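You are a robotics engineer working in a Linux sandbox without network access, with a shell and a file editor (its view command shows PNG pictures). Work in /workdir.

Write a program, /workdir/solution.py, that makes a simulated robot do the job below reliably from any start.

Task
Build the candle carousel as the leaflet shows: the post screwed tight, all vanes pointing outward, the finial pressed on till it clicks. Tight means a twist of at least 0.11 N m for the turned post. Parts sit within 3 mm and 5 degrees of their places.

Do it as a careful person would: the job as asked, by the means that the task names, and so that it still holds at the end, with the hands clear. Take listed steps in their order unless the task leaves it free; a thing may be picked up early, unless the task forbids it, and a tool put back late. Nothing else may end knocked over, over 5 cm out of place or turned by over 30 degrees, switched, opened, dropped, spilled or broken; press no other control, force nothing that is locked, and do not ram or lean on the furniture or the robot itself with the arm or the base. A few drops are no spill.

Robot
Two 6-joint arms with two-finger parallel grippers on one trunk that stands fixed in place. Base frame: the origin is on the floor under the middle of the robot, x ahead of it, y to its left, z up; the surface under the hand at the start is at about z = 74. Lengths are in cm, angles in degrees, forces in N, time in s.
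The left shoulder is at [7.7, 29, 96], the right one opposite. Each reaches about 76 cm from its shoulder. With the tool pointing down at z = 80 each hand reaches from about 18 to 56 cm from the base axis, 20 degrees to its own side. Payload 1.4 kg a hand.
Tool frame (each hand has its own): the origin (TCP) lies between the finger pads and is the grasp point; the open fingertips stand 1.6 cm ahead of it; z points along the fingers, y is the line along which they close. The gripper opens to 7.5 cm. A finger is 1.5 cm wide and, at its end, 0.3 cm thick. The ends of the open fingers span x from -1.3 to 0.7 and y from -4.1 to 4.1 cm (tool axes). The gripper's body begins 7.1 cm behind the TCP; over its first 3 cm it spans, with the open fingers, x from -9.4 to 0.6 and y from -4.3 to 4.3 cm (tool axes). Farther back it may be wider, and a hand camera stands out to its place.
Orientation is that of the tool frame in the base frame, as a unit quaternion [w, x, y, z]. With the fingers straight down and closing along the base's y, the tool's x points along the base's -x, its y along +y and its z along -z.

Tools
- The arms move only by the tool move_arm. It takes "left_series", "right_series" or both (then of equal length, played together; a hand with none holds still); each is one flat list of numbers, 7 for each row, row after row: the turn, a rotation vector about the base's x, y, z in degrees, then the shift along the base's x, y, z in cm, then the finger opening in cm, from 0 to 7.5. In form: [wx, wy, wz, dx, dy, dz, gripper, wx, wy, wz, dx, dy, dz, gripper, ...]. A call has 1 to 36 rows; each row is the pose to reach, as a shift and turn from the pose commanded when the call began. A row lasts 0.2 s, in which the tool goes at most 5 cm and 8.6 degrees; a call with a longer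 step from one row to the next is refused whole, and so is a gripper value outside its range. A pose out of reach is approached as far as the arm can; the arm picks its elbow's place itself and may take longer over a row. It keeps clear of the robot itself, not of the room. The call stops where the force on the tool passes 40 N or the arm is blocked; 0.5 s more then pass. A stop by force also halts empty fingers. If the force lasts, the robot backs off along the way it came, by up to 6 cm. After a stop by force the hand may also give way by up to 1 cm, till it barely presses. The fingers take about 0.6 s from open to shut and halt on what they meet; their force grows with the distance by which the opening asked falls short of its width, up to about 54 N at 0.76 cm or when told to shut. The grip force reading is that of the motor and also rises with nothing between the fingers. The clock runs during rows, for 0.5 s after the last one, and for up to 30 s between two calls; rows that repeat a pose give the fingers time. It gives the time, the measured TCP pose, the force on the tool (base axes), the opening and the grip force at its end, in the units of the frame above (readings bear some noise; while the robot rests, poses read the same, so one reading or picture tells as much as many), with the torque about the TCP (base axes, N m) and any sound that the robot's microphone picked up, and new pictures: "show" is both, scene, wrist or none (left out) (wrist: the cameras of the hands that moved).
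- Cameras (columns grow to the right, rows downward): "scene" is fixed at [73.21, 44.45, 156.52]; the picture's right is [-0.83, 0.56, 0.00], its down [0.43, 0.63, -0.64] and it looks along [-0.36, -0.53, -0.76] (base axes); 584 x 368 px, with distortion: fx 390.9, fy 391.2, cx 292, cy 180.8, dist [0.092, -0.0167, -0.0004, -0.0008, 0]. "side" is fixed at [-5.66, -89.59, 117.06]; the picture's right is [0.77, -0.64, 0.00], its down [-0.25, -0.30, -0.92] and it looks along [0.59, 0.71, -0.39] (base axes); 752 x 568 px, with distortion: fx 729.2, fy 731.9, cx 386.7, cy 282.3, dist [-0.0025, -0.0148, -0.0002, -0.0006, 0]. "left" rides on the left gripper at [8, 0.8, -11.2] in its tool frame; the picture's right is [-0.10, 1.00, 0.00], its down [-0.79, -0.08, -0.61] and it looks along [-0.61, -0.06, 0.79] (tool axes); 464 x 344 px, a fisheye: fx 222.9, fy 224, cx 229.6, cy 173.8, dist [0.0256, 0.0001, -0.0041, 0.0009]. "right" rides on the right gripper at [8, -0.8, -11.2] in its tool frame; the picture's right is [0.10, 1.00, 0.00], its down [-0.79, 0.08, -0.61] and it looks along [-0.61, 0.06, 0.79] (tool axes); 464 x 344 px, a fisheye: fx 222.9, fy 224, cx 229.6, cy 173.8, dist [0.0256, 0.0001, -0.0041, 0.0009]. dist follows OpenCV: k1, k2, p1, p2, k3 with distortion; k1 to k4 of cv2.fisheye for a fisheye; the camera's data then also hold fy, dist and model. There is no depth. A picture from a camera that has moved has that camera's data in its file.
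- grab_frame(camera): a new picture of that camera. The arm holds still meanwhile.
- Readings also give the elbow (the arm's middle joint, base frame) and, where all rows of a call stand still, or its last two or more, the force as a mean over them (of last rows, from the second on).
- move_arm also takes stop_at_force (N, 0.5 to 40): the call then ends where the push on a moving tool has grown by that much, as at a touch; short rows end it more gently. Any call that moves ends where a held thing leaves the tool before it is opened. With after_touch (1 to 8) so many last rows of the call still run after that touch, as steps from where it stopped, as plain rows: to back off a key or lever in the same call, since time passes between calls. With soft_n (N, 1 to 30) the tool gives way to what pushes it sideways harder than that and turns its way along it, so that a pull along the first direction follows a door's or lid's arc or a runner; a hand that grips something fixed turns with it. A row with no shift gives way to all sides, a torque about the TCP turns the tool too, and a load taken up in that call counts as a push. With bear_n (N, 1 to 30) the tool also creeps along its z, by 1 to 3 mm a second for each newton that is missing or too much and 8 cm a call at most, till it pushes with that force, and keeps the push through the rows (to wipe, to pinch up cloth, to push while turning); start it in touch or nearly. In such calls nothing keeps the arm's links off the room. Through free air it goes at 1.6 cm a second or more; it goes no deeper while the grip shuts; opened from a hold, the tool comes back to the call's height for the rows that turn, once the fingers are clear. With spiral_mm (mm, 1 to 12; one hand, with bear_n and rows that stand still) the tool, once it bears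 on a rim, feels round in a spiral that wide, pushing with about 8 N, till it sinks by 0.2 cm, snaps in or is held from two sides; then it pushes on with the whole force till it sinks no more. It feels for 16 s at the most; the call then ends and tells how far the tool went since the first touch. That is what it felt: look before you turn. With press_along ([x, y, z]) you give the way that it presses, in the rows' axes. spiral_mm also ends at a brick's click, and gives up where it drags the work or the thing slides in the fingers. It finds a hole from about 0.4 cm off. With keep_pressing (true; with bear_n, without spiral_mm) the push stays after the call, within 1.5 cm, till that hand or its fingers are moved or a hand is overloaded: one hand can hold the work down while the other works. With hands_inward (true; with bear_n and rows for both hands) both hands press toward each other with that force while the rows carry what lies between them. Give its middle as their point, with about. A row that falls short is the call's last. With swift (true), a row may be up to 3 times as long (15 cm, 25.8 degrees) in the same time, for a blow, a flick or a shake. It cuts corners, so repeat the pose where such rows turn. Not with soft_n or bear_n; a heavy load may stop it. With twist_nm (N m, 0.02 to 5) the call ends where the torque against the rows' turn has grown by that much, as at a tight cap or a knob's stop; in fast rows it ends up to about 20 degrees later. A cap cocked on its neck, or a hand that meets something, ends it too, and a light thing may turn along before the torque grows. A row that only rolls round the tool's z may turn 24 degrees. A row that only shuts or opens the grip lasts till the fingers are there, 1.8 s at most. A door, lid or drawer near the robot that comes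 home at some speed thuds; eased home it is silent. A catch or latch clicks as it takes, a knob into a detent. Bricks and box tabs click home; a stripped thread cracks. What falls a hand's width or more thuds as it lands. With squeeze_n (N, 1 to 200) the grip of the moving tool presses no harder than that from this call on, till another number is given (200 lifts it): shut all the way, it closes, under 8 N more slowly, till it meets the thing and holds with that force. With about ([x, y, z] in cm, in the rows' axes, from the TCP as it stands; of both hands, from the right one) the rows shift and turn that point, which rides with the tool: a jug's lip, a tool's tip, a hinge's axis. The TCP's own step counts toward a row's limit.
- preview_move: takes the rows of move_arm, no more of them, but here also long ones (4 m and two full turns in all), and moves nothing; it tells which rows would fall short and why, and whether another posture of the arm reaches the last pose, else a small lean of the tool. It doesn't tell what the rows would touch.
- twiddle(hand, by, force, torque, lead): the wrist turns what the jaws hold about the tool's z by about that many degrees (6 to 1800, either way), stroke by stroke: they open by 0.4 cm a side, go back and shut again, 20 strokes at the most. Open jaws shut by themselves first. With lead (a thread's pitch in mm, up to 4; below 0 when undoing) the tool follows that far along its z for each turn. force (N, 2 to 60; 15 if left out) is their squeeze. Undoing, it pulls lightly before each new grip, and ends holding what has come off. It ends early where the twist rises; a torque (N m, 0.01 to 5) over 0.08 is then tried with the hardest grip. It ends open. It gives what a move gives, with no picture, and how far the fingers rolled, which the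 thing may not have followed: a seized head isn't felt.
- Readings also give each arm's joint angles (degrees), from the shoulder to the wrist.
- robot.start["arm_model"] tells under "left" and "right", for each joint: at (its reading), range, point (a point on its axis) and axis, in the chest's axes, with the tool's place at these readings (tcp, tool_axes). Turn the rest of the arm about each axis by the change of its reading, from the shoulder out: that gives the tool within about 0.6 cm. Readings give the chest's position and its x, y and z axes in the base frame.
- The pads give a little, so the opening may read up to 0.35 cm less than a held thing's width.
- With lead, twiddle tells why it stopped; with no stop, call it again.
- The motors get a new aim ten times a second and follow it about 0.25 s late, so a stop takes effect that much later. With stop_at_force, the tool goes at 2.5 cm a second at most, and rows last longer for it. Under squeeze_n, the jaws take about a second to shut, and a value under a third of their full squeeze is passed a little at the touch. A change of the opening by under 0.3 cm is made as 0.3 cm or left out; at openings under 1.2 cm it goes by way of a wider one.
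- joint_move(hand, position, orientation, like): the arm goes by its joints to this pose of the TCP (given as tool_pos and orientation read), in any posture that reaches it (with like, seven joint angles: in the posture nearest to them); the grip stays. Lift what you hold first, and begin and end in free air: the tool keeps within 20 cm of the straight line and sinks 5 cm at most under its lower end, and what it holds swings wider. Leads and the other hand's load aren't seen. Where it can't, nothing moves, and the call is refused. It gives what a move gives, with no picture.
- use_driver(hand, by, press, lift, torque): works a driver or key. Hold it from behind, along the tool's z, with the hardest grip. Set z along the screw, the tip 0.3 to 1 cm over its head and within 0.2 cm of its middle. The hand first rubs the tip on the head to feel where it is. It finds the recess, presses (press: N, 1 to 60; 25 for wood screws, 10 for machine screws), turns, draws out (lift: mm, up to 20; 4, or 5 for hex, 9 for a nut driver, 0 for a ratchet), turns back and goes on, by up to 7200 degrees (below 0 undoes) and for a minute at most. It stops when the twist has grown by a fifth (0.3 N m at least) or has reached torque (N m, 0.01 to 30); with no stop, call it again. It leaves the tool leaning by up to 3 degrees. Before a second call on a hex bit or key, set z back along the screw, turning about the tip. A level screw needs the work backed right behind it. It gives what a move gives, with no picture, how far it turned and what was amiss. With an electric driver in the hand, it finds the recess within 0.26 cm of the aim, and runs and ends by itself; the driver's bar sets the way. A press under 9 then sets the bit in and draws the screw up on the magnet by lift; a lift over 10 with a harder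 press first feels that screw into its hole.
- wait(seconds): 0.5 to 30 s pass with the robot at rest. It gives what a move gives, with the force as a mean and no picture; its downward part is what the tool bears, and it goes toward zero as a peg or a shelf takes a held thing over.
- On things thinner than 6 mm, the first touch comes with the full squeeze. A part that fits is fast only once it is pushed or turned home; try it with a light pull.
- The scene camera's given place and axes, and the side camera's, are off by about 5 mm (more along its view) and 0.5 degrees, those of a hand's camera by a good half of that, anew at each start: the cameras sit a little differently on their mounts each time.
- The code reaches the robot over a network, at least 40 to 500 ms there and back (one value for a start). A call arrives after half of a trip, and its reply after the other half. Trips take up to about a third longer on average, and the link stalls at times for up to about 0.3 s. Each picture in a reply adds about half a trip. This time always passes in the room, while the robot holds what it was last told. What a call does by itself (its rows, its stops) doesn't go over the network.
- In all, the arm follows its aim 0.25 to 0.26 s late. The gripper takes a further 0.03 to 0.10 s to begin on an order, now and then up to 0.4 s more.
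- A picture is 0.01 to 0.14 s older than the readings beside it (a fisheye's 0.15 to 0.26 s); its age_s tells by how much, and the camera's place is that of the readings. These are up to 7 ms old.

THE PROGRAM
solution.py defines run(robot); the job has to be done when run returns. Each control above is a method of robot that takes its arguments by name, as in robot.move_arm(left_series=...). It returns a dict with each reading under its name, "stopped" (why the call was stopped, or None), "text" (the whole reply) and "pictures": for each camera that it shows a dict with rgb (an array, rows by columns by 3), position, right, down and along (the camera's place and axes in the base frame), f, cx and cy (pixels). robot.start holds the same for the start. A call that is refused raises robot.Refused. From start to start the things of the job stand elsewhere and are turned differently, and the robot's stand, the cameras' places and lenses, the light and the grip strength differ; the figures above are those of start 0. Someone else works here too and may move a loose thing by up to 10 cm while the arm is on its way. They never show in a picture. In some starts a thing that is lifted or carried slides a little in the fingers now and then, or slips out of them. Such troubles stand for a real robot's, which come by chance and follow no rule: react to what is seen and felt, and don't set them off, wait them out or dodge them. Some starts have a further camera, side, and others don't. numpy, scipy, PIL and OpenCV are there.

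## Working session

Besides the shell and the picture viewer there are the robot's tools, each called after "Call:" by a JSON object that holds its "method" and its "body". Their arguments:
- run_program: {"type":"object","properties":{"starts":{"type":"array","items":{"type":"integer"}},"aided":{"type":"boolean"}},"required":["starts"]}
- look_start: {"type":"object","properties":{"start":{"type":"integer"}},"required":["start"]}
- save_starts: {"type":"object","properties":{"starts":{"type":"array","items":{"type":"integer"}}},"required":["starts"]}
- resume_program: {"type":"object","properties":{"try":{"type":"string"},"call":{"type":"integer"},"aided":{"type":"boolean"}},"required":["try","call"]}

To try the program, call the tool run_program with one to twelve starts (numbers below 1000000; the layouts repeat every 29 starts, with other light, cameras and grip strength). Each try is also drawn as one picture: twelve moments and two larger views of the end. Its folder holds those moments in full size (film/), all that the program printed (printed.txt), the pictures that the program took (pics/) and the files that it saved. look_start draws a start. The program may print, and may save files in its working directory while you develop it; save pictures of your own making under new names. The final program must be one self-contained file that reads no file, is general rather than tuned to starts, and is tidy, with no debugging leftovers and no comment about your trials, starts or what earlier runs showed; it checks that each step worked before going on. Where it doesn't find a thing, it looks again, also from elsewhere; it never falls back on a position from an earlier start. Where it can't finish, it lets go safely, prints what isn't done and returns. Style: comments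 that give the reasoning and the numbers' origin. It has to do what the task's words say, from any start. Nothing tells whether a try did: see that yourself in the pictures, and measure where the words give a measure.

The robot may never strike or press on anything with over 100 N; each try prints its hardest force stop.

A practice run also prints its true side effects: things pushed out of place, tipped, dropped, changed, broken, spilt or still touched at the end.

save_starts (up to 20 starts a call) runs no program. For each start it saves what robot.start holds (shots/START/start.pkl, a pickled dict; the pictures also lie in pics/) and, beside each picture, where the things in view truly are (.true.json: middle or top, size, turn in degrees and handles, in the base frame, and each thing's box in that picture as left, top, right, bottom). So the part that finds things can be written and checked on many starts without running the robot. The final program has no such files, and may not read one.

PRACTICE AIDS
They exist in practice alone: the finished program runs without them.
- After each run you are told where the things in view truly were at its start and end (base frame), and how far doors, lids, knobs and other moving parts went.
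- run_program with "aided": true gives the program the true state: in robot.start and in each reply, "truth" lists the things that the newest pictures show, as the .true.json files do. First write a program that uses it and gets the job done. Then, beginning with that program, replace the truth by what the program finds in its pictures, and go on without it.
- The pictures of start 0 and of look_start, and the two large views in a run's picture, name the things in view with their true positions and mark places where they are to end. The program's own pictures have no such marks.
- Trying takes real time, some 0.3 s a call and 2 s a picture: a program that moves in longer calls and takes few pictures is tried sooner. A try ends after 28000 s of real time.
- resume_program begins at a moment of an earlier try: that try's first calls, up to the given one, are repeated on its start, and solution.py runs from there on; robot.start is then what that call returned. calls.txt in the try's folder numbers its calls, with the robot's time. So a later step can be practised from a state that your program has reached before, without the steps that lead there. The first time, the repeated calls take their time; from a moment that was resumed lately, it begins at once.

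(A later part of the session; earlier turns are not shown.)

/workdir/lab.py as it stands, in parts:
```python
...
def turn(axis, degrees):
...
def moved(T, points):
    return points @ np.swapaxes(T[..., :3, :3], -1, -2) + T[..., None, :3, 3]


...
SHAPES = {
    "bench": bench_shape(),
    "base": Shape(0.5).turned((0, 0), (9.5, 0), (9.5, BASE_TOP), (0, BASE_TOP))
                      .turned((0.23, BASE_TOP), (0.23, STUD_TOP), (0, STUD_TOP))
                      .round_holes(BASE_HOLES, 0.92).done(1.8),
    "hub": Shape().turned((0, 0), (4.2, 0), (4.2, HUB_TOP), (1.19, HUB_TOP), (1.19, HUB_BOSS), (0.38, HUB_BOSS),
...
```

```bash
cd /workdir; cat src/55_search.py src/70_survey.py
```

```text
# ---------------------------------------------------------------------------------------------
# Finding loose parts: carve away all that shows mat, then try the shapes in what is left.
# ---------------------------------------------------------------------------------------------

def attitudes(kind, usual):
    """The usual ways for a part to rest, or all ways to lean; so dense that an end is under 1 cm off."""
    if kind == "base" or usual:
        stands = np.eye(4)[None][:kind in ("base", "hub", "socket", "finial")]
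        return np.concatenate([stands] + ([turn(Z, np.arange(0, 360, 5)) @ LIES[kind]] if kind in LIES else []))
    if kind == "vane":
        yaw, pitch, roll = grid(np.arange(0, 360, 10), np.arange(-38, 33, 10), np.arange(-82, 270, 20))
        return turn(Z, yaw) @ turn(Y, pitch) @ turn(X, roll)
    if kind == "post":
        yaw, tilt = grid(np.arange(0, 360, 5), np.arange(70, 111, 5))
    else:
        yaw, tilt = grid(np.arange(0, 360, 15), np.arange(10, 171, 10))
    return turn(Z, yaw) @ turn(Y, tilt)


class Carving:
    """The layer over the bench in small cubes, each with how far at least it is from any thing."""
    STEP, KINDS = 0.4, tuple(COUNTS)
    floor = TABLE

    def __init__(self, views, bench, low, high):
        self.views, self.bench = views, bench
        self.low = np.array([low[0], low[1], TABLE - 0.6])
        axes = [np.arange(a, b, self.STEP) for a, b in zip(self.low, (high[0], high[1], TABLE + 7.5))]
        self.size = np.array([len(a) for a in axes])
        # One picture may err, as at a glint, so the second largest distance counts.
        largest, self.far = np.zeros((2, self.size.prod()), np.float32)
        looks = np.zeros(len(largest), int)
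        for view in views:
            distances = view.open_mat()
            undecided = np.flatnonzero(self.far < 0.9)
            for k in np.array_split(undecided, 1 + len(undecided) // 100000):
                P = moved(inverse(view.pose), self.points(k))
                uv = view.project(P)
                seen = view.framed(P, uv)
                k, (u, v) = k[seen], np.rint(uv[seen]).astype(int).T
                far = np.maximum(distances[v, u] - 1.5, 0) * norm(P[seen]) / view.focal[0]
                self.far[k] = np.maximum(self.far[k], np.minimum(largest[k], far))
                largest[k] = np.maximum(largest[k], far)
                looks[k] += 1
        self.far = np.maximum(self.far, largest / 2)
        self.far.reshape(self.size)[axes[0] > bench.pose[0, 3] + 1.5, :, 0] = 9     # under the bench top
        self.solid = np.exp(-(self.far / 0.3) ** 2)
        self.known = np.zeros(len(self.far), bool)
        # Seeds are cubes that stand against the mat in some picture, and that no known thing explains.
        self.seeds = np.flatnonzero((self.far < 0.1) & (looks >= 2))
        over = moved(inverse(bench.pose), self.points(self.seeds))
        self.seeds = self.seeds[(over[:, 0] > -1) & (np.abs(over[:, 1]) < BENCH_HALF_WIDTH - 1) & (over[:, 2] > 0.3)
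                                & (bench.furniture().clearance(spheres(self.points(self.seeds))[:, None]) > 0.6)]
        self.odd = []
        for view in views:
            ground = self.ground(self.seeds, view)
            x, y, _ = moved(inverse(bench.pose), ground).T
            odd = (x > 0.5) & (x < BENCH_DEPTH - 8) & (np.abs(y) < BENCH_HALF_WIDTH - 1.5)
            odd[odd] = view.colours(ground[odd])[1]
            self.odd.append(odd)
        self.explain(Solids.join([bench.solids(), bench.furniture().grown(0.8)]))

    def points(self, index):
        return self.low + self.STEP * np.stack(np.unravel_index(index, self.size), -1)

    def index(self, points):
        cell = np.rint((points - self.low) / self.STEP).astype(int)
        return np.ravel_multi_index(np.moveaxis(cell, -1, 0), self.size, mode="clip")

    def ground(self, index, view):
        """Where a view's rays through these cubes meet the bench top."""
        points, eye = self.points(index), view.pose[:3, 3]
        return eye + (points - eye) * ((eye[2] - TABLE - 0.05) / np.maximum(eye[2] - points[:, 2], 0.1))[:, None]

    def explain(self, solids):
        """Take note of something that is known to be there."""
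        self.known[self.seeds[solids.clearance(spheres(self.points(self.seeds))[:, None]) < -0.1]] = True
        for view, odd in zip(self.views, self.odd):
            odd[odd] = ~solids.grown(0.35).hide(self.ground(self.seeds[odd], view), view.pose[:3, 3])

    def unexplained(self):
        return self.points(self.seeds[np.sum(self.odd, 0) >= 2])

    def guesses(self, kind, count, usual):
        """The likeliest poses of such a part: its skin in what is left, its halo in what is gone."""
        shape, poses, seeds = SHAPES[kind], attitudes(kind, usual), self.unexplained()
        if not len(poses) or not len(seeds) or kind not in self.KINDS:
            return []
        poses[:, :3, 3] = -poses[:, :3, :3] @ shape.middle
        marks, halo = moved(poses, shape.marks), moved(poses, shape.halo)
        fits, odd, found = np.where(self.known, 0, self.solid), np.zeros(self.size), []
        odd.flat[self.seeds] = np.minimum(np.sum(self.odd, 0) / 4, 1)
        explains = fits * (0.4 + 0.6 * ndimage.maximum_filter(odd, 3).ravel())
        for at in range(0, len(poses), 25):
            lift = seeds[:, 2] - self.floor + marks[at:at + 25, :, 2].min(1)[:, None]
            sunk = 1.1 if kind == "post" and not usual else 0.35      # its foot may hang over the bench's edge
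            i, j = np.nonzero((lift > -sunk) & (lift < (0.35 if usual else 2.4)))
            i += at
            for mark in range(8):
                keep = self.far[self.index(seeds[j] + marks[i, mark])] < 0.7
                i, j = i[keep], j[keep]
            i, j = (a[::1 + len(i) // 3000] for a in (i, j))
            score = (explains[self.index(seeds[j, None] + marks[i])].mean(1)
                     - 0.6 * fits[self.index(seeds[j, None] + halo[i])].mean(1))
            found.append(np.c_[score, i, j][np.argsort(-score)[:1500]])
        found = np.vstack(found)
        i, j = found[np.argsort(-found[:, 0])[:40000], 1:].astype(int).T
        poses = shift(*seeds[j].T) @ poses[i]
        ends = moved(poses, shape.marks[:6] if kind == "vane" else np.outer([0, 2], shape.middle))
        out = []
        while len(poses) and len(out) < count:
            out.append(poses[0])
            other = norm(ends - ends[0]).max(1) > 1.6
            poses, ends = poses[other], ends[other]
        return out

    def allows(self, thing):
        marks = moved(thing.pose, thing.shape.marks)
        inside = ((marks > self.low) & (marks < self.low + self.STEP * self.size)).all(1)
        return inside.any() and np.mean(self.far[self.index(marks[inside])] < 0.6) > 0.85


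class OverBase(Carving):
    """The layer over the base, where no mat shows. Its wood has a warmth of 0.2 to 0.35; wax, brass
    and the finial's paint have 0.5 to 0.75."""
    KINDS = ("taper", "socket", "finial")

    def __init__(self, views, base, scene):
        self.floor, self.size = base.pose[2, 3] + BASE_TOP, np.array([61, 61, 16])
        self.low = np.r_[base.pose[:2, 3] - 12, self.floor - 0.6]
        points, looks, votes = self.points(np.arange(self.size.prod())), 0, 0
        for view in views:
            rgb, seen = view.colours(points)
            seen[seen] = ~scene.hide(points[seen], view.pose[:3, 3])
            looks, votes = looks + seen, votes + (seen & (warmth(rgb) > 0.42))
        self.solid, self.known = (votes + 0.5) / (looks + 1), scene.clearance(spheres(points)[:, None]) < 0.1
        self.far, self.seeds = 1 - self.solid, np.flatnonzero(self.solid > 0.75)
        self.odd = np.ones((4, len(self.seeds)), bool)
        self.explain(scene)

    def explain(self, solids):
        self.odd &= solids.clearance(spheres(self.points(self.seeds))[:, None]) > 0.45

    def bears(self, thing):
        """A guess that ends in the air has fitted itself onto a standing taper."""
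        return abs(moved(thing.pose, thing.shape.marks)[:, 2].min() - self.floor) < 0.45


def tells_of(ray):
    """What a look along a ray tells of a point's place, as an information matrix; 1 from 20 cm."""
    return (np.eye(3) - unit(ray)[..., None] * unit(ray)[..., None, :]) / (norm(ray)[..., None, None] / 20) ** 2


def telling_views(views, thing, scene, count):
    """Those views that see the thing largest and from the most different sides."""
    points, tells = moved(thing.pose, thing.shape.marks[:12]), []
    for view in views:
        eye = view.pose[:3, 3]
        share = (view.colours(points)[1] & ~scene.hide(points, eye)).mean()
        tells.append(share * tells_of(thing.middle - eye))
    tells, known, chosen = np.array(tells), 0.04 * np.eye(3), []
    for _ in range(count):
        k = np.argmax(np.linalg.det(known + tells))
        if tells[k].any():
            chosen.append(views[k])
        known, tells[k] = known + tells[k], 0
    return chosen


def turn_to_holes(views, thing):
    """Turn a base or hub about its axis till its holes lie on the darkest spots."""
    holes = BASE_HOLES if thing.kind == "base" else HUB_HOLES
    yaws = np.fft.ifftshift(np.arange(-180 / len(holes), 180 / len(holes), 1.5))     # beginning with no turn
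    points = (thing.pose @ turn(Z, yaws)[:, None] @ holes)[..., :3, 3]
    dark = np.zeros(len(yaws))
    for view in views:
        rgb, seen = view.colours(points.reshape(-1, 3))
        if seen.any():
            light = rgb[:, 0] / max(np.median(rgb[seen, 0]), 1)
            dark += (seen * np.clip(1 - light, 0, 0.6)).reshape(len(yaws), -1).sum(1)
    thing.pose = thing.pose @ turn(Z, yaws[np.argmax(ndimage.uniform_filter1d(dark, 3, mode="wrap"))])


def settle(views, thing, others):
    """Fit a guess to the pictures. Returns the share of its edges that they bear out."""
    scene = Solids.join(t.solids() for t in others)
    views = telling_views(views, thing, scene, 6)
    if len(views) < 2:
        return 0.0
    things = others + [thing]
    upright = thing.tilt < 1 and thing.pose[2, 3] < TABLE + 0.36
    adjust(views, {thing: 2 * (STANDING if upright else LYING)}, things, [8, 6, 4, 3], camera_doubt=None)
    if upright or thing.kind in ("base", "hub") and thing.tilt < 4 and abs(thing.pose[2, 3] - TABLE) < 0.3:
        thing.pose = frame(thing.pose[:3, 0], UP, np.r_[thing.pose[:2, 3], TABLE])
        if thing.kind in ("base", "hub"):
            turn_to_holes(views, thing)
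        adjust(views, {thing: STANDING}, things, [4, 3, 2], camera_doubt=None)
    share, count = support(views, thing, Solids.join([scene, thing.solids()]))
    if thing.kind == "vane":    # the blade looks alike both ways round; the peg's place must not show mat
        peg = [view.colours(moved(thing.pose, box((0,), (0,), (-0.5, -1.0)))) for view in views]
        share -= 0.4 * np.mean([is_mat(rgb) & seen for rgb, seen in peg])
    return share * min(1, count / 60)


def overlaps(thing, others):
    """Whether a guess lies for a good part inside something known."""
    gaps = Solids.join(t.solids() for t in others).clearance(spheres(moved(thing.pose, thing.shape.marks))[:, None])
    return np.mean(gaps < 0.2) > 0.45 or np.mean(gaps < 0.6) > 0.65


def can_rest(thing, bench, others, seats):
    """Whether a part could be where it was fitted: in a rack's seat, or on something and in nothing."""
    if any(norm(thing.pose[:3, 3] - seat[:3, 3]) < 0.7 for seat in seats):
        return True
    points = moved(thing.pose, thing.shape.marks)
    gap = Solids.join(t.solids() for t in [bench] + others).clearance(spheres(points))
    return -0.5 < min(gap, bench.height_of(thing)) < 0.7 and bench.furniture().clearance(spheres(points)) > -0.5


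def find_parts(views, bench, known, low, high, least):
    """The parts that are not among the known ones, as far as these views show them between two corners
    and bear out the least share of their edges. Also returns places where something more may be."""
    carvings, found, doubtful = [Carving(views, bench, low, high)], [], []
    for thing in known:
        carvings[0].explain(thing.solids())
        if thing.kind == "base" and thing.tilt < 1:
            carvings.append(OverBase(views, thing, Solids.join(t.solids() for t in known)))
    seats = {"taper": bench.pose @ TAPER_RACK_SEATS, "vane": bench.pose @ VANE_RACK_HOLES @ DROOP,
             "socket": bench.pose @ SOCKET_RACK_HOLES @ shift(z=-DISH)}
    # A blade turned over, or a taper or post turned end over end, looks much the same.
    twins = {"vane": BLADE @ turn(X, 180) @ inverse(BLADE), "taper": shift(z=6.3) @ turn(X, 180),
             "post": shift(z=POST_TIP) @ turn(X, 180)}

    def missing(kind):
        return COUNTS[kind] - sum(t.kind == kind for t in known + found)

    def take(thing):
        found.append(thing)
        for carving in carvings:
            carving.explain(thing.solids())

    for carving, usual in product(carvings, (True, False)):
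        for kind in filter(missing, COUNTS):
            for pose in list(seats.get(kind, ())) * usual + carving.guesses(kind, 3 * missing(kind) + 5, usual):
                tries = [Thing(kind, pose)]
                if not missing(kind) or overlaps(tries[0], known + found) or not carving.allows(tries[0]):
                    continue
                shares = [settle(views, tries[0], [bench] + known + found)]
                while kind in twins and len(tries) < 3 and shares[-1] == max(shares) > 0.25 and shares[-1] < 0.9:
                    tries.append(Thing(kind, tries[-1].pose @ twins[kind]))
                    shares.append(settle(views, tries[-1], [bench] + known + found))
                best = tries[np.argmax(shares)]
                if (not overlaps(best, known + found) and can_rest(best, bench, known + found, seats.get(kind, ()))
                        and (carving is carvings[0] or carving.bears(best))):
                    take(best) if max(shares) > 0.66 else doubtful.append((max(shares), best))
    hints = []
    for share, thing in sorted(doubtful, key=lambda pair: -pair[0]):
        if missing(thing.kind) and not overlaps(thing, known + found):
            take(thing) if share > least else hints.append(thing)
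    return found, [t.middle for t in hints if missing(t.kind) and not overlaps(t, known + found)]


# ---------------------------------------------------------------------------------------------
# The survey: find the bench, calibrate the arms on it, then find the parts.
# ---------------------------------------------------------------------------------------------

def find_bench(views):
    """The bench's pose to a cm or two, from its racks against the mat, in uncalibrated pictures."""
    xs, ys = np.arange(5, 80, 0.5), np.arange(-80, 80, 0.5)
    px, py = np.meshgrid(np.arange(-3, 26, 0.5), np.arange(-48, 48, 0.5), indexing="ij")
    outside = np.min([np.maximum(np.abs(px - T[0, 3]) - half_x, np.abs(py - T[1, 3]) - half_y)
                      for T, half_x, half_y, _ in RACKS], 0)
    wood, mat = (outside < 0) | (px < -1), ((outside > 1) & (outside < 4)) | ((px > 1.5) & (px < 4))
    pattern = (wood / wood.sum() - mat / mat.sum()).astype(np.float32)
    total = 0
    for view in views:
        rgb, seen = view.colours(box(xs, ys, (TABLE + 1,)))
        plan = (seen * np.where(is_mat(rgb), -1, 1)).reshape(len(xs), len(ys)).astype(np.float32)
        total = total + cv2.dilate(cv2.matchTemplate(plan, pattern, cv2.TM_CCORR), np.ones((5, 5)))
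    i, j = np.unravel_index(np.argmax(cv2.GaussianBlur(total, (0, 0), 2)), total.shape)
    return shift(xs[i] - px[0, 0], ys[j] - py[0, 0], TABLE)


def find_leaflet(views, bench):
    """The leaflet's pose on the bench: the straight foot of a wide patch where no picture shows mat."""
    low, step = np.array([15, -75]), 0.5
    xs, ys = np.arange(low[0], 75, step), np.arange(low[1], 75, step)
    looks = [view.colours(moved(bench.pose, box(xs, ys, (0,)))) for view in views]
    mat = np.minimum(sum(seen & is_mat(rgb) for rgb, seen in looks) / 2, 1).reshape(len(xs), len(ys))
    along, ends = np.linspace(-19, 19, 13), np.array([-1, 1])
    inside = np.vstack([box((0.5, 2), along, (0,)), box((1, 2.5, 4), (LEAFLET_HALF_WIDTH - 0.8) * ends, (0,))])
    outside = np.vstack([box((-0.5, -2), along, (0,)), box((1, 2.5, 4), (LEAFLET_HALF_WIDTH + 0.8) * ends, (0,))])
    best = (-np.inf, None)
    for yaw in range(-25, 26):
        poses = shift(*grid(np.arange(32, 52, step), np.arange(-40, 40, step))) @ turn(Z, yaw)
        cells = np.rint((moved(poses, np.vstack([inside, outside]))[..., :2] - low) / step).astype(int)
        score = mat[cells[..., 0], cells[..., 1]] @ np.repeat([-1, 1], len(inside))
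        best = max(best, (score.max(), poses[np.argmax(score)]), key=lambda pair: pair[0])
    return best[1]


def swing_onto(view, bench):
    """Turn an uncalibrated camera, by up to 8 degrees each way, till the racks' outline has mat outside it."""
    P, uv, normal, outer = view.outline(bench, bench.solids())
    if outer.sum() < 20:
        return
    P, normal = P[outer], normal[outer]
    # The bench's front edge is the one outline that has its mat on the inside.
    sign = np.where(moved(inverse(bench.pose) @ view.pose, P)[:, 0] < 1, -1, 1)
    across = 4 * unit(view.slopes(P, normal)) * (sign * norm(P) / view.focal[0])[:, None]
    mat = cv2.GaussianBlur(is_mat(view.image.astype(np.float32)).astype(np.float32), (0, 0), 2)
    turns = np.stack(grid(np.arange(-7, 7.1), np.arange(-7, 7.1), np.arange(-8, 8.1, 2), 0, 0, 0), -1)
    sides = []
    for side in (P + across, P - across):
        uv = view.project(moved(motion(-turns), side[::2])).astype(np.float32)
        sides.append(cv2.remap(mat, uv[..., 0], uv[..., 1], cv2.INTER_NEAREST, borderMode=cv2.BORDER_REPLICATE))
    view.slip = turns[np.argmax((sides[0] - sides[1]).mean(1) - 0.001 * (turns ** 2).sum(1))]
    view.place()


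class Survey(Cell):
    last_seen = None    # where to begin the search for a part that is missing

    def calibrate(self, reaches, camera_doubt=CAMERA_DOUBT):
        doubts = {self.bench: np.array([1e-3, 1e-3, 0.5, 3, 3, 1e-3])}
        doubts.update({t: t.doubt for t in self.parts})
        adjust(self.views, doubts, self.things(), reaches, beliefs=self.beliefs, camera_doubt=camera_doubt)

    def sweep(self, points, known, count, distance):
        for _ in range(count):
            for arm in self.arms:
                arm.fix = np.eye(4)
                if arm.held is None and self.viewpoint(arm, points, known, distance):
                    self.views.append(self.snap(arm))

    def lock_on(self):
        """Find the bench and calibrate both arms on its racks."""
        for arm in self.arms:
            self.rest(arm)
        self.views = []
        points = box(np.arange(30, 56, 6), np.arange(-54, 55, 6), (TABLE,))
        known = np.zeros((len(points), 3, 3))
        for _ in range(3):
            self.bench = None
            self.sweep(points, known, 4, (24, 32))
            self.beliefs = {arm: seat_from_fingers([v for v in self.views if v.arm is arm]) for arm in self.arms}
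            for view in self.views:
                view.arm.errors, view.slip = self.beliefs[view.arm][0].copy(), np.zeros(6)
                view.place()
            self.bench = Bench("bench", find_bench(self.views))
            for view in self.views:
                swing_onto(view, self.bench)
            for turn_doubt, reach in ((3, 8), (1.5, 6), (0.8, 5), (0.4, 4)):
                self.calibrate([reach] * 2, CAMERA_DOUBT * turn_doubt / CAMERA_DOUBT[0])
            for view in self.views:     # one that locked on wrongly starts afresh from the common fit
                view.slip = np.zeros(6)
            self.calibrate([8, 5, 3, 2])
            shares = [support([v for v in self.views if v.arm is arm], self.bench, self.bench.solids())[0]
                      for arm in self.arms]
            if min(shares) > 0.45:
                self.bench.leaflet = find_leaflet(self.views, self.bench)
                return
        self.bench = None
        raise Failed("the bench with its racks was not found")

    def bench_points(self, spacing, z=1.0):
        """Points over the bench that an arm can reach."""
        points = moved(self.bench.pose, box(np.arange(0, 58, spacing), np.arange(-63, 64, spacing), (z,)))
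        near = cdist(points[:, :2], [(6, 30), (6, -30)]).min(1) < 76
        return points[near & (self.bench.furniture().clearance(spheres(points)[:, None]) > 0)]

    def missing(self):
        return [kind for kind, count in COUNTS.items() if sum(t.kind == kind for t in self.parts) < count]

    def search(self, centre=None, radius=14):
        """Look for the missing parts round a place, or all over the bench."""
        low, high = self.bench.pose[:2, 3] + (-9, -BENCH_HALF_WIDTH), self.bench.pose[:2, 3] + (55, BENCH_HALF_WIDTH)
        points = self.bench_points(6 if centre is None else 3)
        if centre is not None:
            low, high = np.maximum(low, centre[:2] - radius - 6), np.minimum(high, centre[:2] + radius + 6)
            points = points[np.argsort(norm(points[:, :2] - centre[:2]))[:int(radius ** 2 / 3)]]
        # Till they are found, the whole layer that they may fill is kept clear of.
        height = 8.5 if "taper" in self.missing() else 5.5
        if "base" in self.missing():
            tops = [t.middle[2] + t.shape.size - t.line()[-1].pose[2, 3] for t in self.parts if t.host]
            height = max([height] + tops)
        self.clutter = Solids.around(box(*zip(low, high), (TABLE, TABLE + height)))
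        known, first = np.zeros((len(points), 3, 3)), not self.parts
        if first:
            known = self.in_sight(np.array([view.pose for view in self.views]), points).sum(0)
        else:
            self.views = []
        count, least_height = (7, 8) if centre is None else (4, 4)
        try:
            self.sweep(points, known, count, np.add((12, 22), max(height, least_height)))
        finally:
            self.clutter = Solids.around()
        return self.make_out(low, high, first)

    def make_out(self, low, high, first):
        """Find parts in the views. Those that show clearly serve as marks to place the cameras better
        for the rest. Returns places that are worth a closer look."""
        hints = []
        for least in (0.58, 0.54, 0.48):
            if first:
                self.calibrate([8, 5, 3, 2])
            for view in self.views * (not first):
                adjust([view], {}, self.things(), [5, 3, 2], self.things())
            if not (self.missing() and self.views):
                break
            known = [t for t in self.parts if t.in_hand is None]
            found, hints = find_parts(self.views, self.bench, known, low, high, least)
            for thing, seat in product(found, self.bench.pose @ TAPER_RACK_SEATS):
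                off = norm(thing.middle - seat[:3, 3] - thing.shape.middle)
                if thing.kind == "taper" and thing.tilt < 6 and off < 0.6:
                    thing.pose = thing.anchor = seat    # the rack tells its place better than the pictures do
            for thing in found:
                thing.tries = self.tries.pop(thing.kind, 0)
            self.parts += found
            trace("found", len(found), [(t.kind, np.round(t.middle, 1), round(t.tilt)) for t in found[:3]], "missing", self.missing(), np.round(hints[:3]).tolist())
        return hints

    def recover(self, centre=None):
        """Find whatever is missing: near where it was, then anywhere, then where something seemed to be."""
        places = [] if centre is None else [centre]
        for _ in range(6):
            if not self.missing():
                return
            if places:
                centre = places.pop(0)
                places = [place for place in places if norm(place - centre) > 8]
                self.search(centre)
            else:
                places = self.search()[:4]
        if self.missing():
            raise Failed("not found: " + ", ".join(self.missing()))

    def survey(self):
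        self.parts = []
        self.lock_on()
        hints = self.search()
        self.last_seen = hints[0] if hints else None
```

```bash
cd /workdir; cat dev/drop.py; cat t114.py; echo ------; cat t113.py; echo -----; cat ed.py; cat build.sh; cat clean.py
```

```text
START = int(os.getcwd().split('start')[-1]) if 'start' in os.getcwd() else 0
RNG = np.random.default_rng(START)
PLAIN = (233, 249)
def chance(kind):
    if START in PLAIN: return 0
    if START % 2: return dict(base=0, post=.15, socket=.4, taper=.5, hub=.2, vane=.15, finial=.3)[kind]
    return dict(base=0, post=0, socket=.1, taper=.2, hub=.3, vane=.4, finial=.5)[kind]
_send = Cell.send
def send(self, arm, aims, **options):
    caller = sys._getframe(2).f_code.co_name
    if arm.held is not None and caller == 'travel' and len(aims) > 12 and RNG.random() < chance(arm.held.kind):
        rows = arm.rows(aims); k = int(RNG.integers(2, min(len(rows) - 4, 32)))
        s = arm.series(rows[:k + 3]); key = arm.name + '_series'; a = np.array(s[key]).reshape(-1, 7); a[k:, 6] = min(arm.gap + 1.2, 7.5)
        self.note(self.robot.move_arm(**{**s, key: a.ravel().tolist()})); self.renew_aim(arm)
        trace('DROP', arm.held.kind, arm.name, k, len(rows), moved(inverse(self.bench.pose), arm.frames(rows[k - 1])[-1][None, :3, 3])[0])
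        self.retreat(arm, 2 * UP)
        raise Stopped('dropped %d' % self.robot.n)
    return _send(self, arm, aims, **options)
Cell.send = send
_make_out = Survey.make_out
def make_out(self, low, high, first):
    if not first:
        log = getattr(self, 'log', None); self.log = None; self.box = low, high; self.truth = self.robot.truth; dump(self, 'k%d.pkl' % self.robot.n); self.log = log
    return _make_out(self, low, high, first)
Survey.make_out = make_out
_recover = Survey.recover
def recover(self, centre=None):
    try:
        _recover(self, centre)
    except Failed as e:
        if 'not found' not in str(e) or sys._getframe(1).f_code.co_name != 'step' or getattr(self, 'once', None) != str(e):
            if sys._getframe(1).f_code.co_name == 'step': self.once = str(e)
            raise
        self.once = None
        truth = self.robot.grab_frame(camera='scene').get('truth') or []
        trace('GONE', self.missing(), json.dumps(truth)[:0]); json.dump(truth, open('gone%d.json' % self.robot.n, 'w'))
        for kind in self.missing():
            if kind not in ('socket', 'taper', 'vane'): raise KeyboardInterrupt
            COUNTS[kind] -= 1
Survey.recover = recover
_loose = Job.loose
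Job.loose = lambda self: [t for t in _loose(self) if not (t.kind == 'taper' and COUNTS['socket'] <= sum(p.kind == 'taper' and p.host is not None for p in self.parts))]
import json
def run(robot):
    robot = Tap(robot); trace.robot = robot; c = Job(robot)
    try: finish(c)
    except KeyboardInterrupt: print('GONE', c.missing())
from lab import *
G=GRASPS['vane']
def lie(up,z): 
    up=unit(up); x=unit(np.eye(3)[0]-up*up[0]); R=np.eye(4); R[:3,:3]=[x,np.cross(up,x),up]; return shift(z=z)@R
L={'A':LIES['vane'],'B':lie([-.125,.55,-.825],1.84),'C':lie([.16,.99,0],.69)}
for k,T in L.items(): print(k,Rotation.from_matrix(T[:3,:3]).as_euler('ZYX',degrees=True))
print(len(G.cost))
for g in range(len(G.cost)):
    row=[]
    for k,T in L.items():
        tool=T@G.poses[g]; b=carried(tool,hand_spheres(G.opening[g])); row.append(((b[:,2]-b[:,3]).min(),angle(tool[:3,2],-UP)))
    if any(r[0]>0.0 for r in row): print(g,'w %.2f c %.1f'%(G.width[g],G.cost[g]),'FIT' if G.fits[g] else '   ',' | '.join('%s %5.2f %3.0f'%(k if r[0]>.08 else ' ',*r) for k,r in zip(L,row)))
------
from lab import *
import glob,re
seen={}
for d in sorted(glob.glob('runs/047_start1*')):
    for f in sorted(glob.glob(d+'/s*.pkl'),key=lambda f:int(re.findall(r'\d+',f)[-1])):
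        c=undump(f)
        for t in c.parts:
            if t.host is None and t.in_hand is None and t.kind!='base':
                g=t.pose[2,:3]; key=(d[-3:],t.kind,*np.round(t.middle[:2]/3))
                if t.kind=='vane' and angle(g,LIES['vane'][2,:3])<12 : continue
                if t.kind=='vane' and t.tilt<8: continue
                if t.kind!='vane': continue
                if key not in seen: seen[key]=1; print(f[-18:],t.kind,np.round(t.middle,1),np.round(g,2),'z0 %.2f'%(t.pose[2,3]-74),'low %.2f'%c.bench.height_of(t))
print(LIES['vane'][2])
sh=SHAPES['vane']; P=np.vstack(sh.clouds); H=ConvexHull(P)
vol=[ConvexHull(cl).volume for cl in sh.clouds]; com=sum(v*(cl.max(0)+cl.min(0))/2 if i<2 else v*np.array([5.2,0,.83]) for i,(v,cl) in enumerate(zip(vol,sh.clouds)))/sum(vol); print(vol,com)
for s,e in zip(H.simplices,H.equations):
    n=e[:3]; p=com-n*(com@n+e[3]); A=P[s]; w=np.linalg.lstsq(np.r_[A.T,np.ones((1,3))],np.r_[p,1],rcond=None)[0]
    if w.min()>-0.03: print('stable up',np.round(-n,2),'com h %.2f'%-(com@n+e[3]),'z0 %.2f'%-e[3],np.round(w,2))
-----
def sub(fn,a,b,n=1):
    fn='src/'+fn+'.py' if '/' not in fn and not fn.endswith('.py') else fn
    s=open(fn).read(); assert s.count(a)>=1,(fn,a); open(fn,'w').write(s.replace(a,b,n))
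def cut(fn,a,b,new):
    """replace from the start of a up to (not including) b"""
    fn='src/'+fn+'.py' if '/' not in fn and not fn.endswith('.py') else fn
    s=open(fn).read(); i=s.index(a); j=len(s) if b is None else s.index(b,i); open(fn,'w').write(s[:i]+new+s[j:])
#!/bin/bash
# usage: build.sh [devfile]  -> core.py (all of src), solution.py (core + devfile)
cd /workdir; cat src/*.py > core.py; cp core.py solution.py
if [ -n "$1" ]; then cat dev/common.py >> solution.py; cat dev/$1.py >> solution.py; fi
python3 -c "import ast;ast.parse(open('solution.py').read())"
cat core.py dev/common.py > lab.py
import re,ast,glob
src=''.join(open(f).read() for f in sorted(glob.glob('/workdir/src/*.py')))
out=''.join(l for l in src.splitlines(True) if not re.match(r'\s*(trace|shot|save_step|trace_failure)\(',l))
tree=ast.parse(out); open('/workdir/solution.py','w').write(out)
names=[n for n in ast.walk(tree)]
used={n.id for n in names if isinstance(n,ast.Name) and isinstance(n.ctx,ast.Load)}|{n.attr for n in names if isinstance(n,ast.Attribute) and isinstance(n.ctx,ast.Load)}
defined={n.name for n in names if isinstance(n,(ast.FunctionDef,ast.ClassDef))}|{n.id for n in names if isinstance(n,ast.Name) and isinstance(n.ctx,ast.Store)}|{n.attr for n in names if isinstance(n,ast.Attribute) and isinstance(n.ctx,ast.Store)}|{a.asname or a.name for n in names if isinstance(n,(ast.Import,ast.ImportFrom)) for a in n.names}
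print('unused',sorted(defined-used))
import builtins
args={a.arg for n in names if isinstance(n,ast.arguments) for a in n.args+n.kwonlyargs+[x for x in (n.vararg,n.kwarg) if x]}|{n.name for n in names if isinstance(n,ast.ExceptHandler)}
print('undefined',sorted({n.id for n in names if isinstance(n,ast.Name)}-defined-args-set(dir(builtins))))
for f in (n for n in names if isinstance(n,ast.FunctionDef)):
    st={n.id for n in ast.walk(f) if isinstance(n,ast.Name) and isinstance(n.ctx,ast.Store)}|{a.arg for a in f.args.args}; ld={n.id for n in ast.walk(f) if isinstance(n,ast.Name) and isinstance(n.ctx,ast.Load)}
    if st-ld-{'_','self'}: print('local unused',f.name,st-ld-{'_','self'})
L=out.splitlines(); print(len(L),'lines; over 120:',sum(len(l)>120 for l in L),'over 130:',[(i+1,len(l)) for i,l in enumerate(L) if len(l)>130])
```

```bash
cd /workdir; export OMP_NUM_THREADS=1; ./build.sh drop; cat > t116.py <<'E'
from lab import *
sh=SHAPES['vane']; P=np.vstack(sh.clouds)
vol=[ConvexHull(cl).volume for cl in sh.clouds]; com=sum(v*(cl.max(0)+cl.min(0))/2 if i<2 else v*np.array([5.2,0,.83]) for i,(v,cl) in enumerate(zip(vol,sh.clouds)))/sum(vol); print(com)
for roll in range(0,360,8):
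    T=turn(Y,np.arange(-30,30,.2))@turn(X,roll)
    h=moved(T,com[None])[:,0,2]-moved(T,P)[...,2].min(1); k=h.argmin()
    print(roll,'pitch %.1f h %.2f z0 %.2f'%(-30+.2*k,h[k],-moved(T[k],P)[:,2].min()), '#'*int(h[k]*30))
E
python3 t116.py; python3 t114.py
```

```text
[2.59 0.   0.6 ]
0 pitch 10.2 h 1.63 z0 1.50 ################################################
8 pitch 8.4 h 1.74 z0 1.53 ####################################################
16 pitch 6.6 h 1.82 z0 1.55 ######################################################
24 pitch 4.6 h 1.87 z0 1.53 ########################################################
32 pitch 2.4 h 1.88 z0 1.48 ########################################################
40 pitch 0.4 h 1.85 z0 1.40 #######################################################
48 pitch -1.6 h 1.79 z0 1.32 #####################################################
56 pitch -3.4 h 1.70 z0 1.22 ###################################################
64 pitch -5.4 h 1.59 z0 1.09 ###############################################
72 pitch -7.2 h 1.45 z0 0.94 ###########################################
80 pitch -9.0 h 1.28 z0 0.78 ######################################
88 pitch -9.6 h 1.15 z0 0.70 ##################################
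96 pitch -8.0 h 1.16 z0 0.86 ##################################
104 pitch -5.8 h 1.17 z0 1.05 ###################################
112 pitch -3.4 h 1.16 z0 1.23 ##################################
120 pitch -1.0 h 1.13 z0 1.38 #################################
128 pitch 1.8 h 1.09 z0 1.54 ################################
136 pitch 4.8 h 1.05 z0 1.70 ###############################
144 pitch 6.8 h 1.02 z0 1.81 ##############################
152 pitch 7.0 h 1.02 z0 1.87 ##############################
160 pitch 5.0 h 1.08 z0 1.87 ################################
168 pitch 2.0 h 1.15 z0 1.83 ##################################
176 pitch -1.0 h 1.22 z0 1.77 ####################################
184 pitch -2.8 h 1.32 z0 1.79 #######################################
192 pitch -4.0 h 1.44 z0 1.85 ###########################################
200 pitch -5.0 h 1.54 z0 1.88 ##############################################
208 pitch -6.0 h 1.61 z0 1.87 ################################################
216 pitch -7.0 h 1.64 z0 1.81 #################################################
224 pitch -7.6 h 1.65 z0 1.73 #################################################
232 pitch -8.2 h 1.62 z0 1.61 ################################################
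240 pitch -8.8 h 1.56 z0 1.46 ##############################################
248 pitch -9.2 h 1.48 z0 1.29 ############################################
256 pitch -9.6 h 1.38 z0 1.09 #########################################
264 pitch -9.6 h 1.24 z0 0.87 #####################################
272 pitch -9.2 h 1.13 z0 0.69 #################################
280 pitch -6.2 h 1.14 z0 0.76 ##################################
288 pitch -2.2 h 1.20 z0 0.91 ###################################
296 pitch 2.0 h 1.24 z0 1.07 #####################################
304 pitch 6.6 h 1.27 z0 1.24 ######################################
312 pitch 10.4 h 1.30 z0 1.37 ######################################
320 pitch 13.2 h 1.32 z0 1.47 #######################################
328 pitch 14.8 h 1.36 z0 1.53 ########################################
336 pitch 15.0 h 1.43 z0 1.57 ##########################################
344 pitch 13.8 h 1.51 z0 1.57 #############################################
352 pitch 12.4 h 1.57 z0 1.55 ###############################################
A [ -0.   -8.  -82.5]
B [ -0.     7.19 146.31]
C [ 0.   -9.18 90.  ]
144
11 w 0.94 c 2.0        0.03   8 |   -14.61 133 |   -21.82 166
15 w 0.94 c 2.0       -8.20  78 | B  0.82  54 |   -13.90 110
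16 w 0.94 c 2.0       -11.48  97 | B  1.88  34 |   -10.11  90
17 w 0.94 c 2.0       -15.87 117 | B  2.04  15 |   -5.35  70
18 w 0.94 c 2.0       -19.82 137 | B  2.11  10 |   -0.23  51
19 w 0.94 c 2.0       -21.84 156 | B  1.91  27 |   -0.12  31
20 w 0.20 c 2.5       -15.39 120 |   -6.04  93 | C  1.86  42
21 w 0.20 c 2.5       -17.92 135 |   -5.46  90 | C  2.07  31
22 w 0.20 c 2.5       -17.46 141 |   -4.92  86 | C  1.87  39
24 w 0.20 c 2.5     A  1.45  60 |   -6.21  87 |   -19.09 138
25 w 0.20 c 2.5     A  1.69  45 |   -6.78  90 |   -19.44 149
26 w 0.20 c 2.5     A  1.84  39 |   -7.30  94 |   -16.04 141
27 w 0.20 c 2.5     A  0.82  47 |   -7.40  96 |   -14.53 123
31 w 1.38 c 0.5        0.06  43 |   -20.95 170 |   -18.41 129
32 w 1.38 c 0.8     A  0.22  33 |   -19.73 162 |   -20.14 139
33 w 1.38 c 0.8     A  0.38  24 |   -17.98 153 |   -21.36 149
34 w 1.38 c 0.9     A  0.65  15 |   -17.39 143 |   -22.15 158
35 w 1.38 c 1.2     A  0.97   8 |   -17.07 133 |   -22.44 166
36 w 1.38 c 0.8     A  0.32  29 |   -18.89 158 |   -20.84 144
37 w 3.15 c 0.6        0.03  11 |   -13.09 123 |   -20.68 171
38 w 3.15 c 0.6        0.03  10 |   -12.68 124 |   -18.24 156
42 w 3.15 c 0.6       -17.84 127 |   -1.13  72 | C  0.11  36
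43 w 3.15 c 0.6       -20.35 141 |   -0.84  66 | C  0.23  21
44 w 3.15 c 0.6       -21.73 156 |   -0.79  60 | C  0.38   6
45 w 3.15 c 0.6       -21.88 169 |   -0.71  57 | C  0.33   9
46 w 3.15 c 0.6       -20.78 170 |   -0.65  56 | C  0.18  24
57 w 0.20 c 1.2     A  0.51  40 |   -6.88  92 |   -17.20 147
58 w 0.20 c 1.2     A  0.51  40 |   -7.14  94 |   -14.14 137
63 w 0.20 c 1.2       -11.81 105 |   -6.35  95 | C  0.36  56
64 w 0.20 c 1.2       -14.45 120 |   -5.94  93 | C  0.46  42
65 w 0.20 c 1.2       -16.67 132 |   -5.47  90 | C  0.61  32
66 w 0.20 c 1.2       -17.23 140 |   -5.08  88 | C  0.59  33
67 w 0.20 c 1.2       -16.05 140 |   -4.75  86 |    0.04  43
69 w 0.20 c 1.2     A  0.18  60 |   -6.01  87 |   -18.06 138
70 w 0.20 c 1.2     A  0.38  48 |   -6.47  90 |   -18.58 148
86 w 0.94 c 2.0       -11.83  97 | B  1.85  34 |   -10.13  90
87 w 0.94 c 2.0       -15.14 117 | B  2.03  15 |   -6.79  70
88 w 0.94 c 2.0       -16.89 137 | B  2.11  10 |   -2.87  51
89 w 0.94 c 2.0       -18.50 156 | B  1.93  27 |   -0.15  31
90 w 0.94 c 2.0       -21.31 172 | B  1.81  47 |    0.04  14
91 w 0.94 c 2.0       -22.01 161 |   -2.45  67 |    0.05  14
92 w 0.20 c 2.5       -13.41 120 |   -7.08  93 | C  1.70  42
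93 w 0.20 c 2.5       -14.98 135 |   -6.59  90 | C  2.06  31
94 w 0.20 c 2.5       -18.03 141 |   -5.88  86 | C  1.89  39
95 w 0.20 c 2.5       -17.65 133 |   -5.21  84 | C  1.60  57
97 w 0.20 c 2.5     A  1.51  45 |   -5.64  90 |   -18.88 149
98 w 0.20 c 2.5     A  1.84  39 |   -6.33  94 |   -19.32 141
99 w 0.20 c 2.5     A  1.66  47 |   -6.78  96 |   -16.49 123
104 w 1.38 c 0.8 FIT A  0.10  33 |   -22.16 162 |   -16.85 139
105 w 1.38 c 0.9     A  0.40  24 |   -21.81 153 |   -17.19 149
106 w 1.38 c 0.9     A  0.59  15 |   -20.93 143 |   -19.14 158
107 w 1.38 c 1.1     A  0.87   8 |   -19.51 133 |   -20.84 166
108 w 1.38 c 0.8 FIT A  0.30  29 |   -22.07 158 |   -17.13 144
109 w 3.15 c 0.6        0.02  11 |   -11.98 123 |   -22.08 171
110 w 3.15 c 0.6        0.04  10 |   -12.87 124 |   -21.84 156
115 w 3.15 c 0.6       -16.08 127 |   -4.96  72 |    0.08  36
116 w 3.15 c 0.6       -16.96 141 |   -3.23  66 | C  0.21  21
117 w 3.15 c 0.6       -18.31 156 |   -1.52  60 | C  0.37   6
118 w 3.15 c 0.6       -20.65 169 |   -0.72  57 | C  0.34   9
119 w 3.15 c 0.6       -21.84 170 |   -0.65  56 | C  0.20  24
120 w 3.15 c 0.6       -21.79 157 |   -0.74  57 | C  0.09  39
130 w 0.20 c 1.2     A  0.51  40 |   -5.80  92 |   -18.61 147
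131 w 0.20 c 1.2     A  0.52  40 |   -6.23  94 |   -17.95 137
132 w 0.20 c 1.2     A  0.38  47 |   -6.57  96 |   -15.48 123
133 w 0.20 c 1.2     A  0.28  60 |   -6.78  97 |   -12.18 106
137 w 0.20 c 1.2       -12.48 120 |   -6.98  93 | C  0.29  42
138 w 0.20 c 1.2       -13.20 132 |   -6.61  90 | C  0.60  32
139 w 0.20 c 1.2       -16.00 140 |   -6.17  88 | C  0.60  33
140 w 0.20 c 1.2       -17.22 140 |   -5.66  86 | C  0.45  43
141 w 0.20 c 1.2       -16.71 133 |   -5.12  84 | C  0.21  57
```

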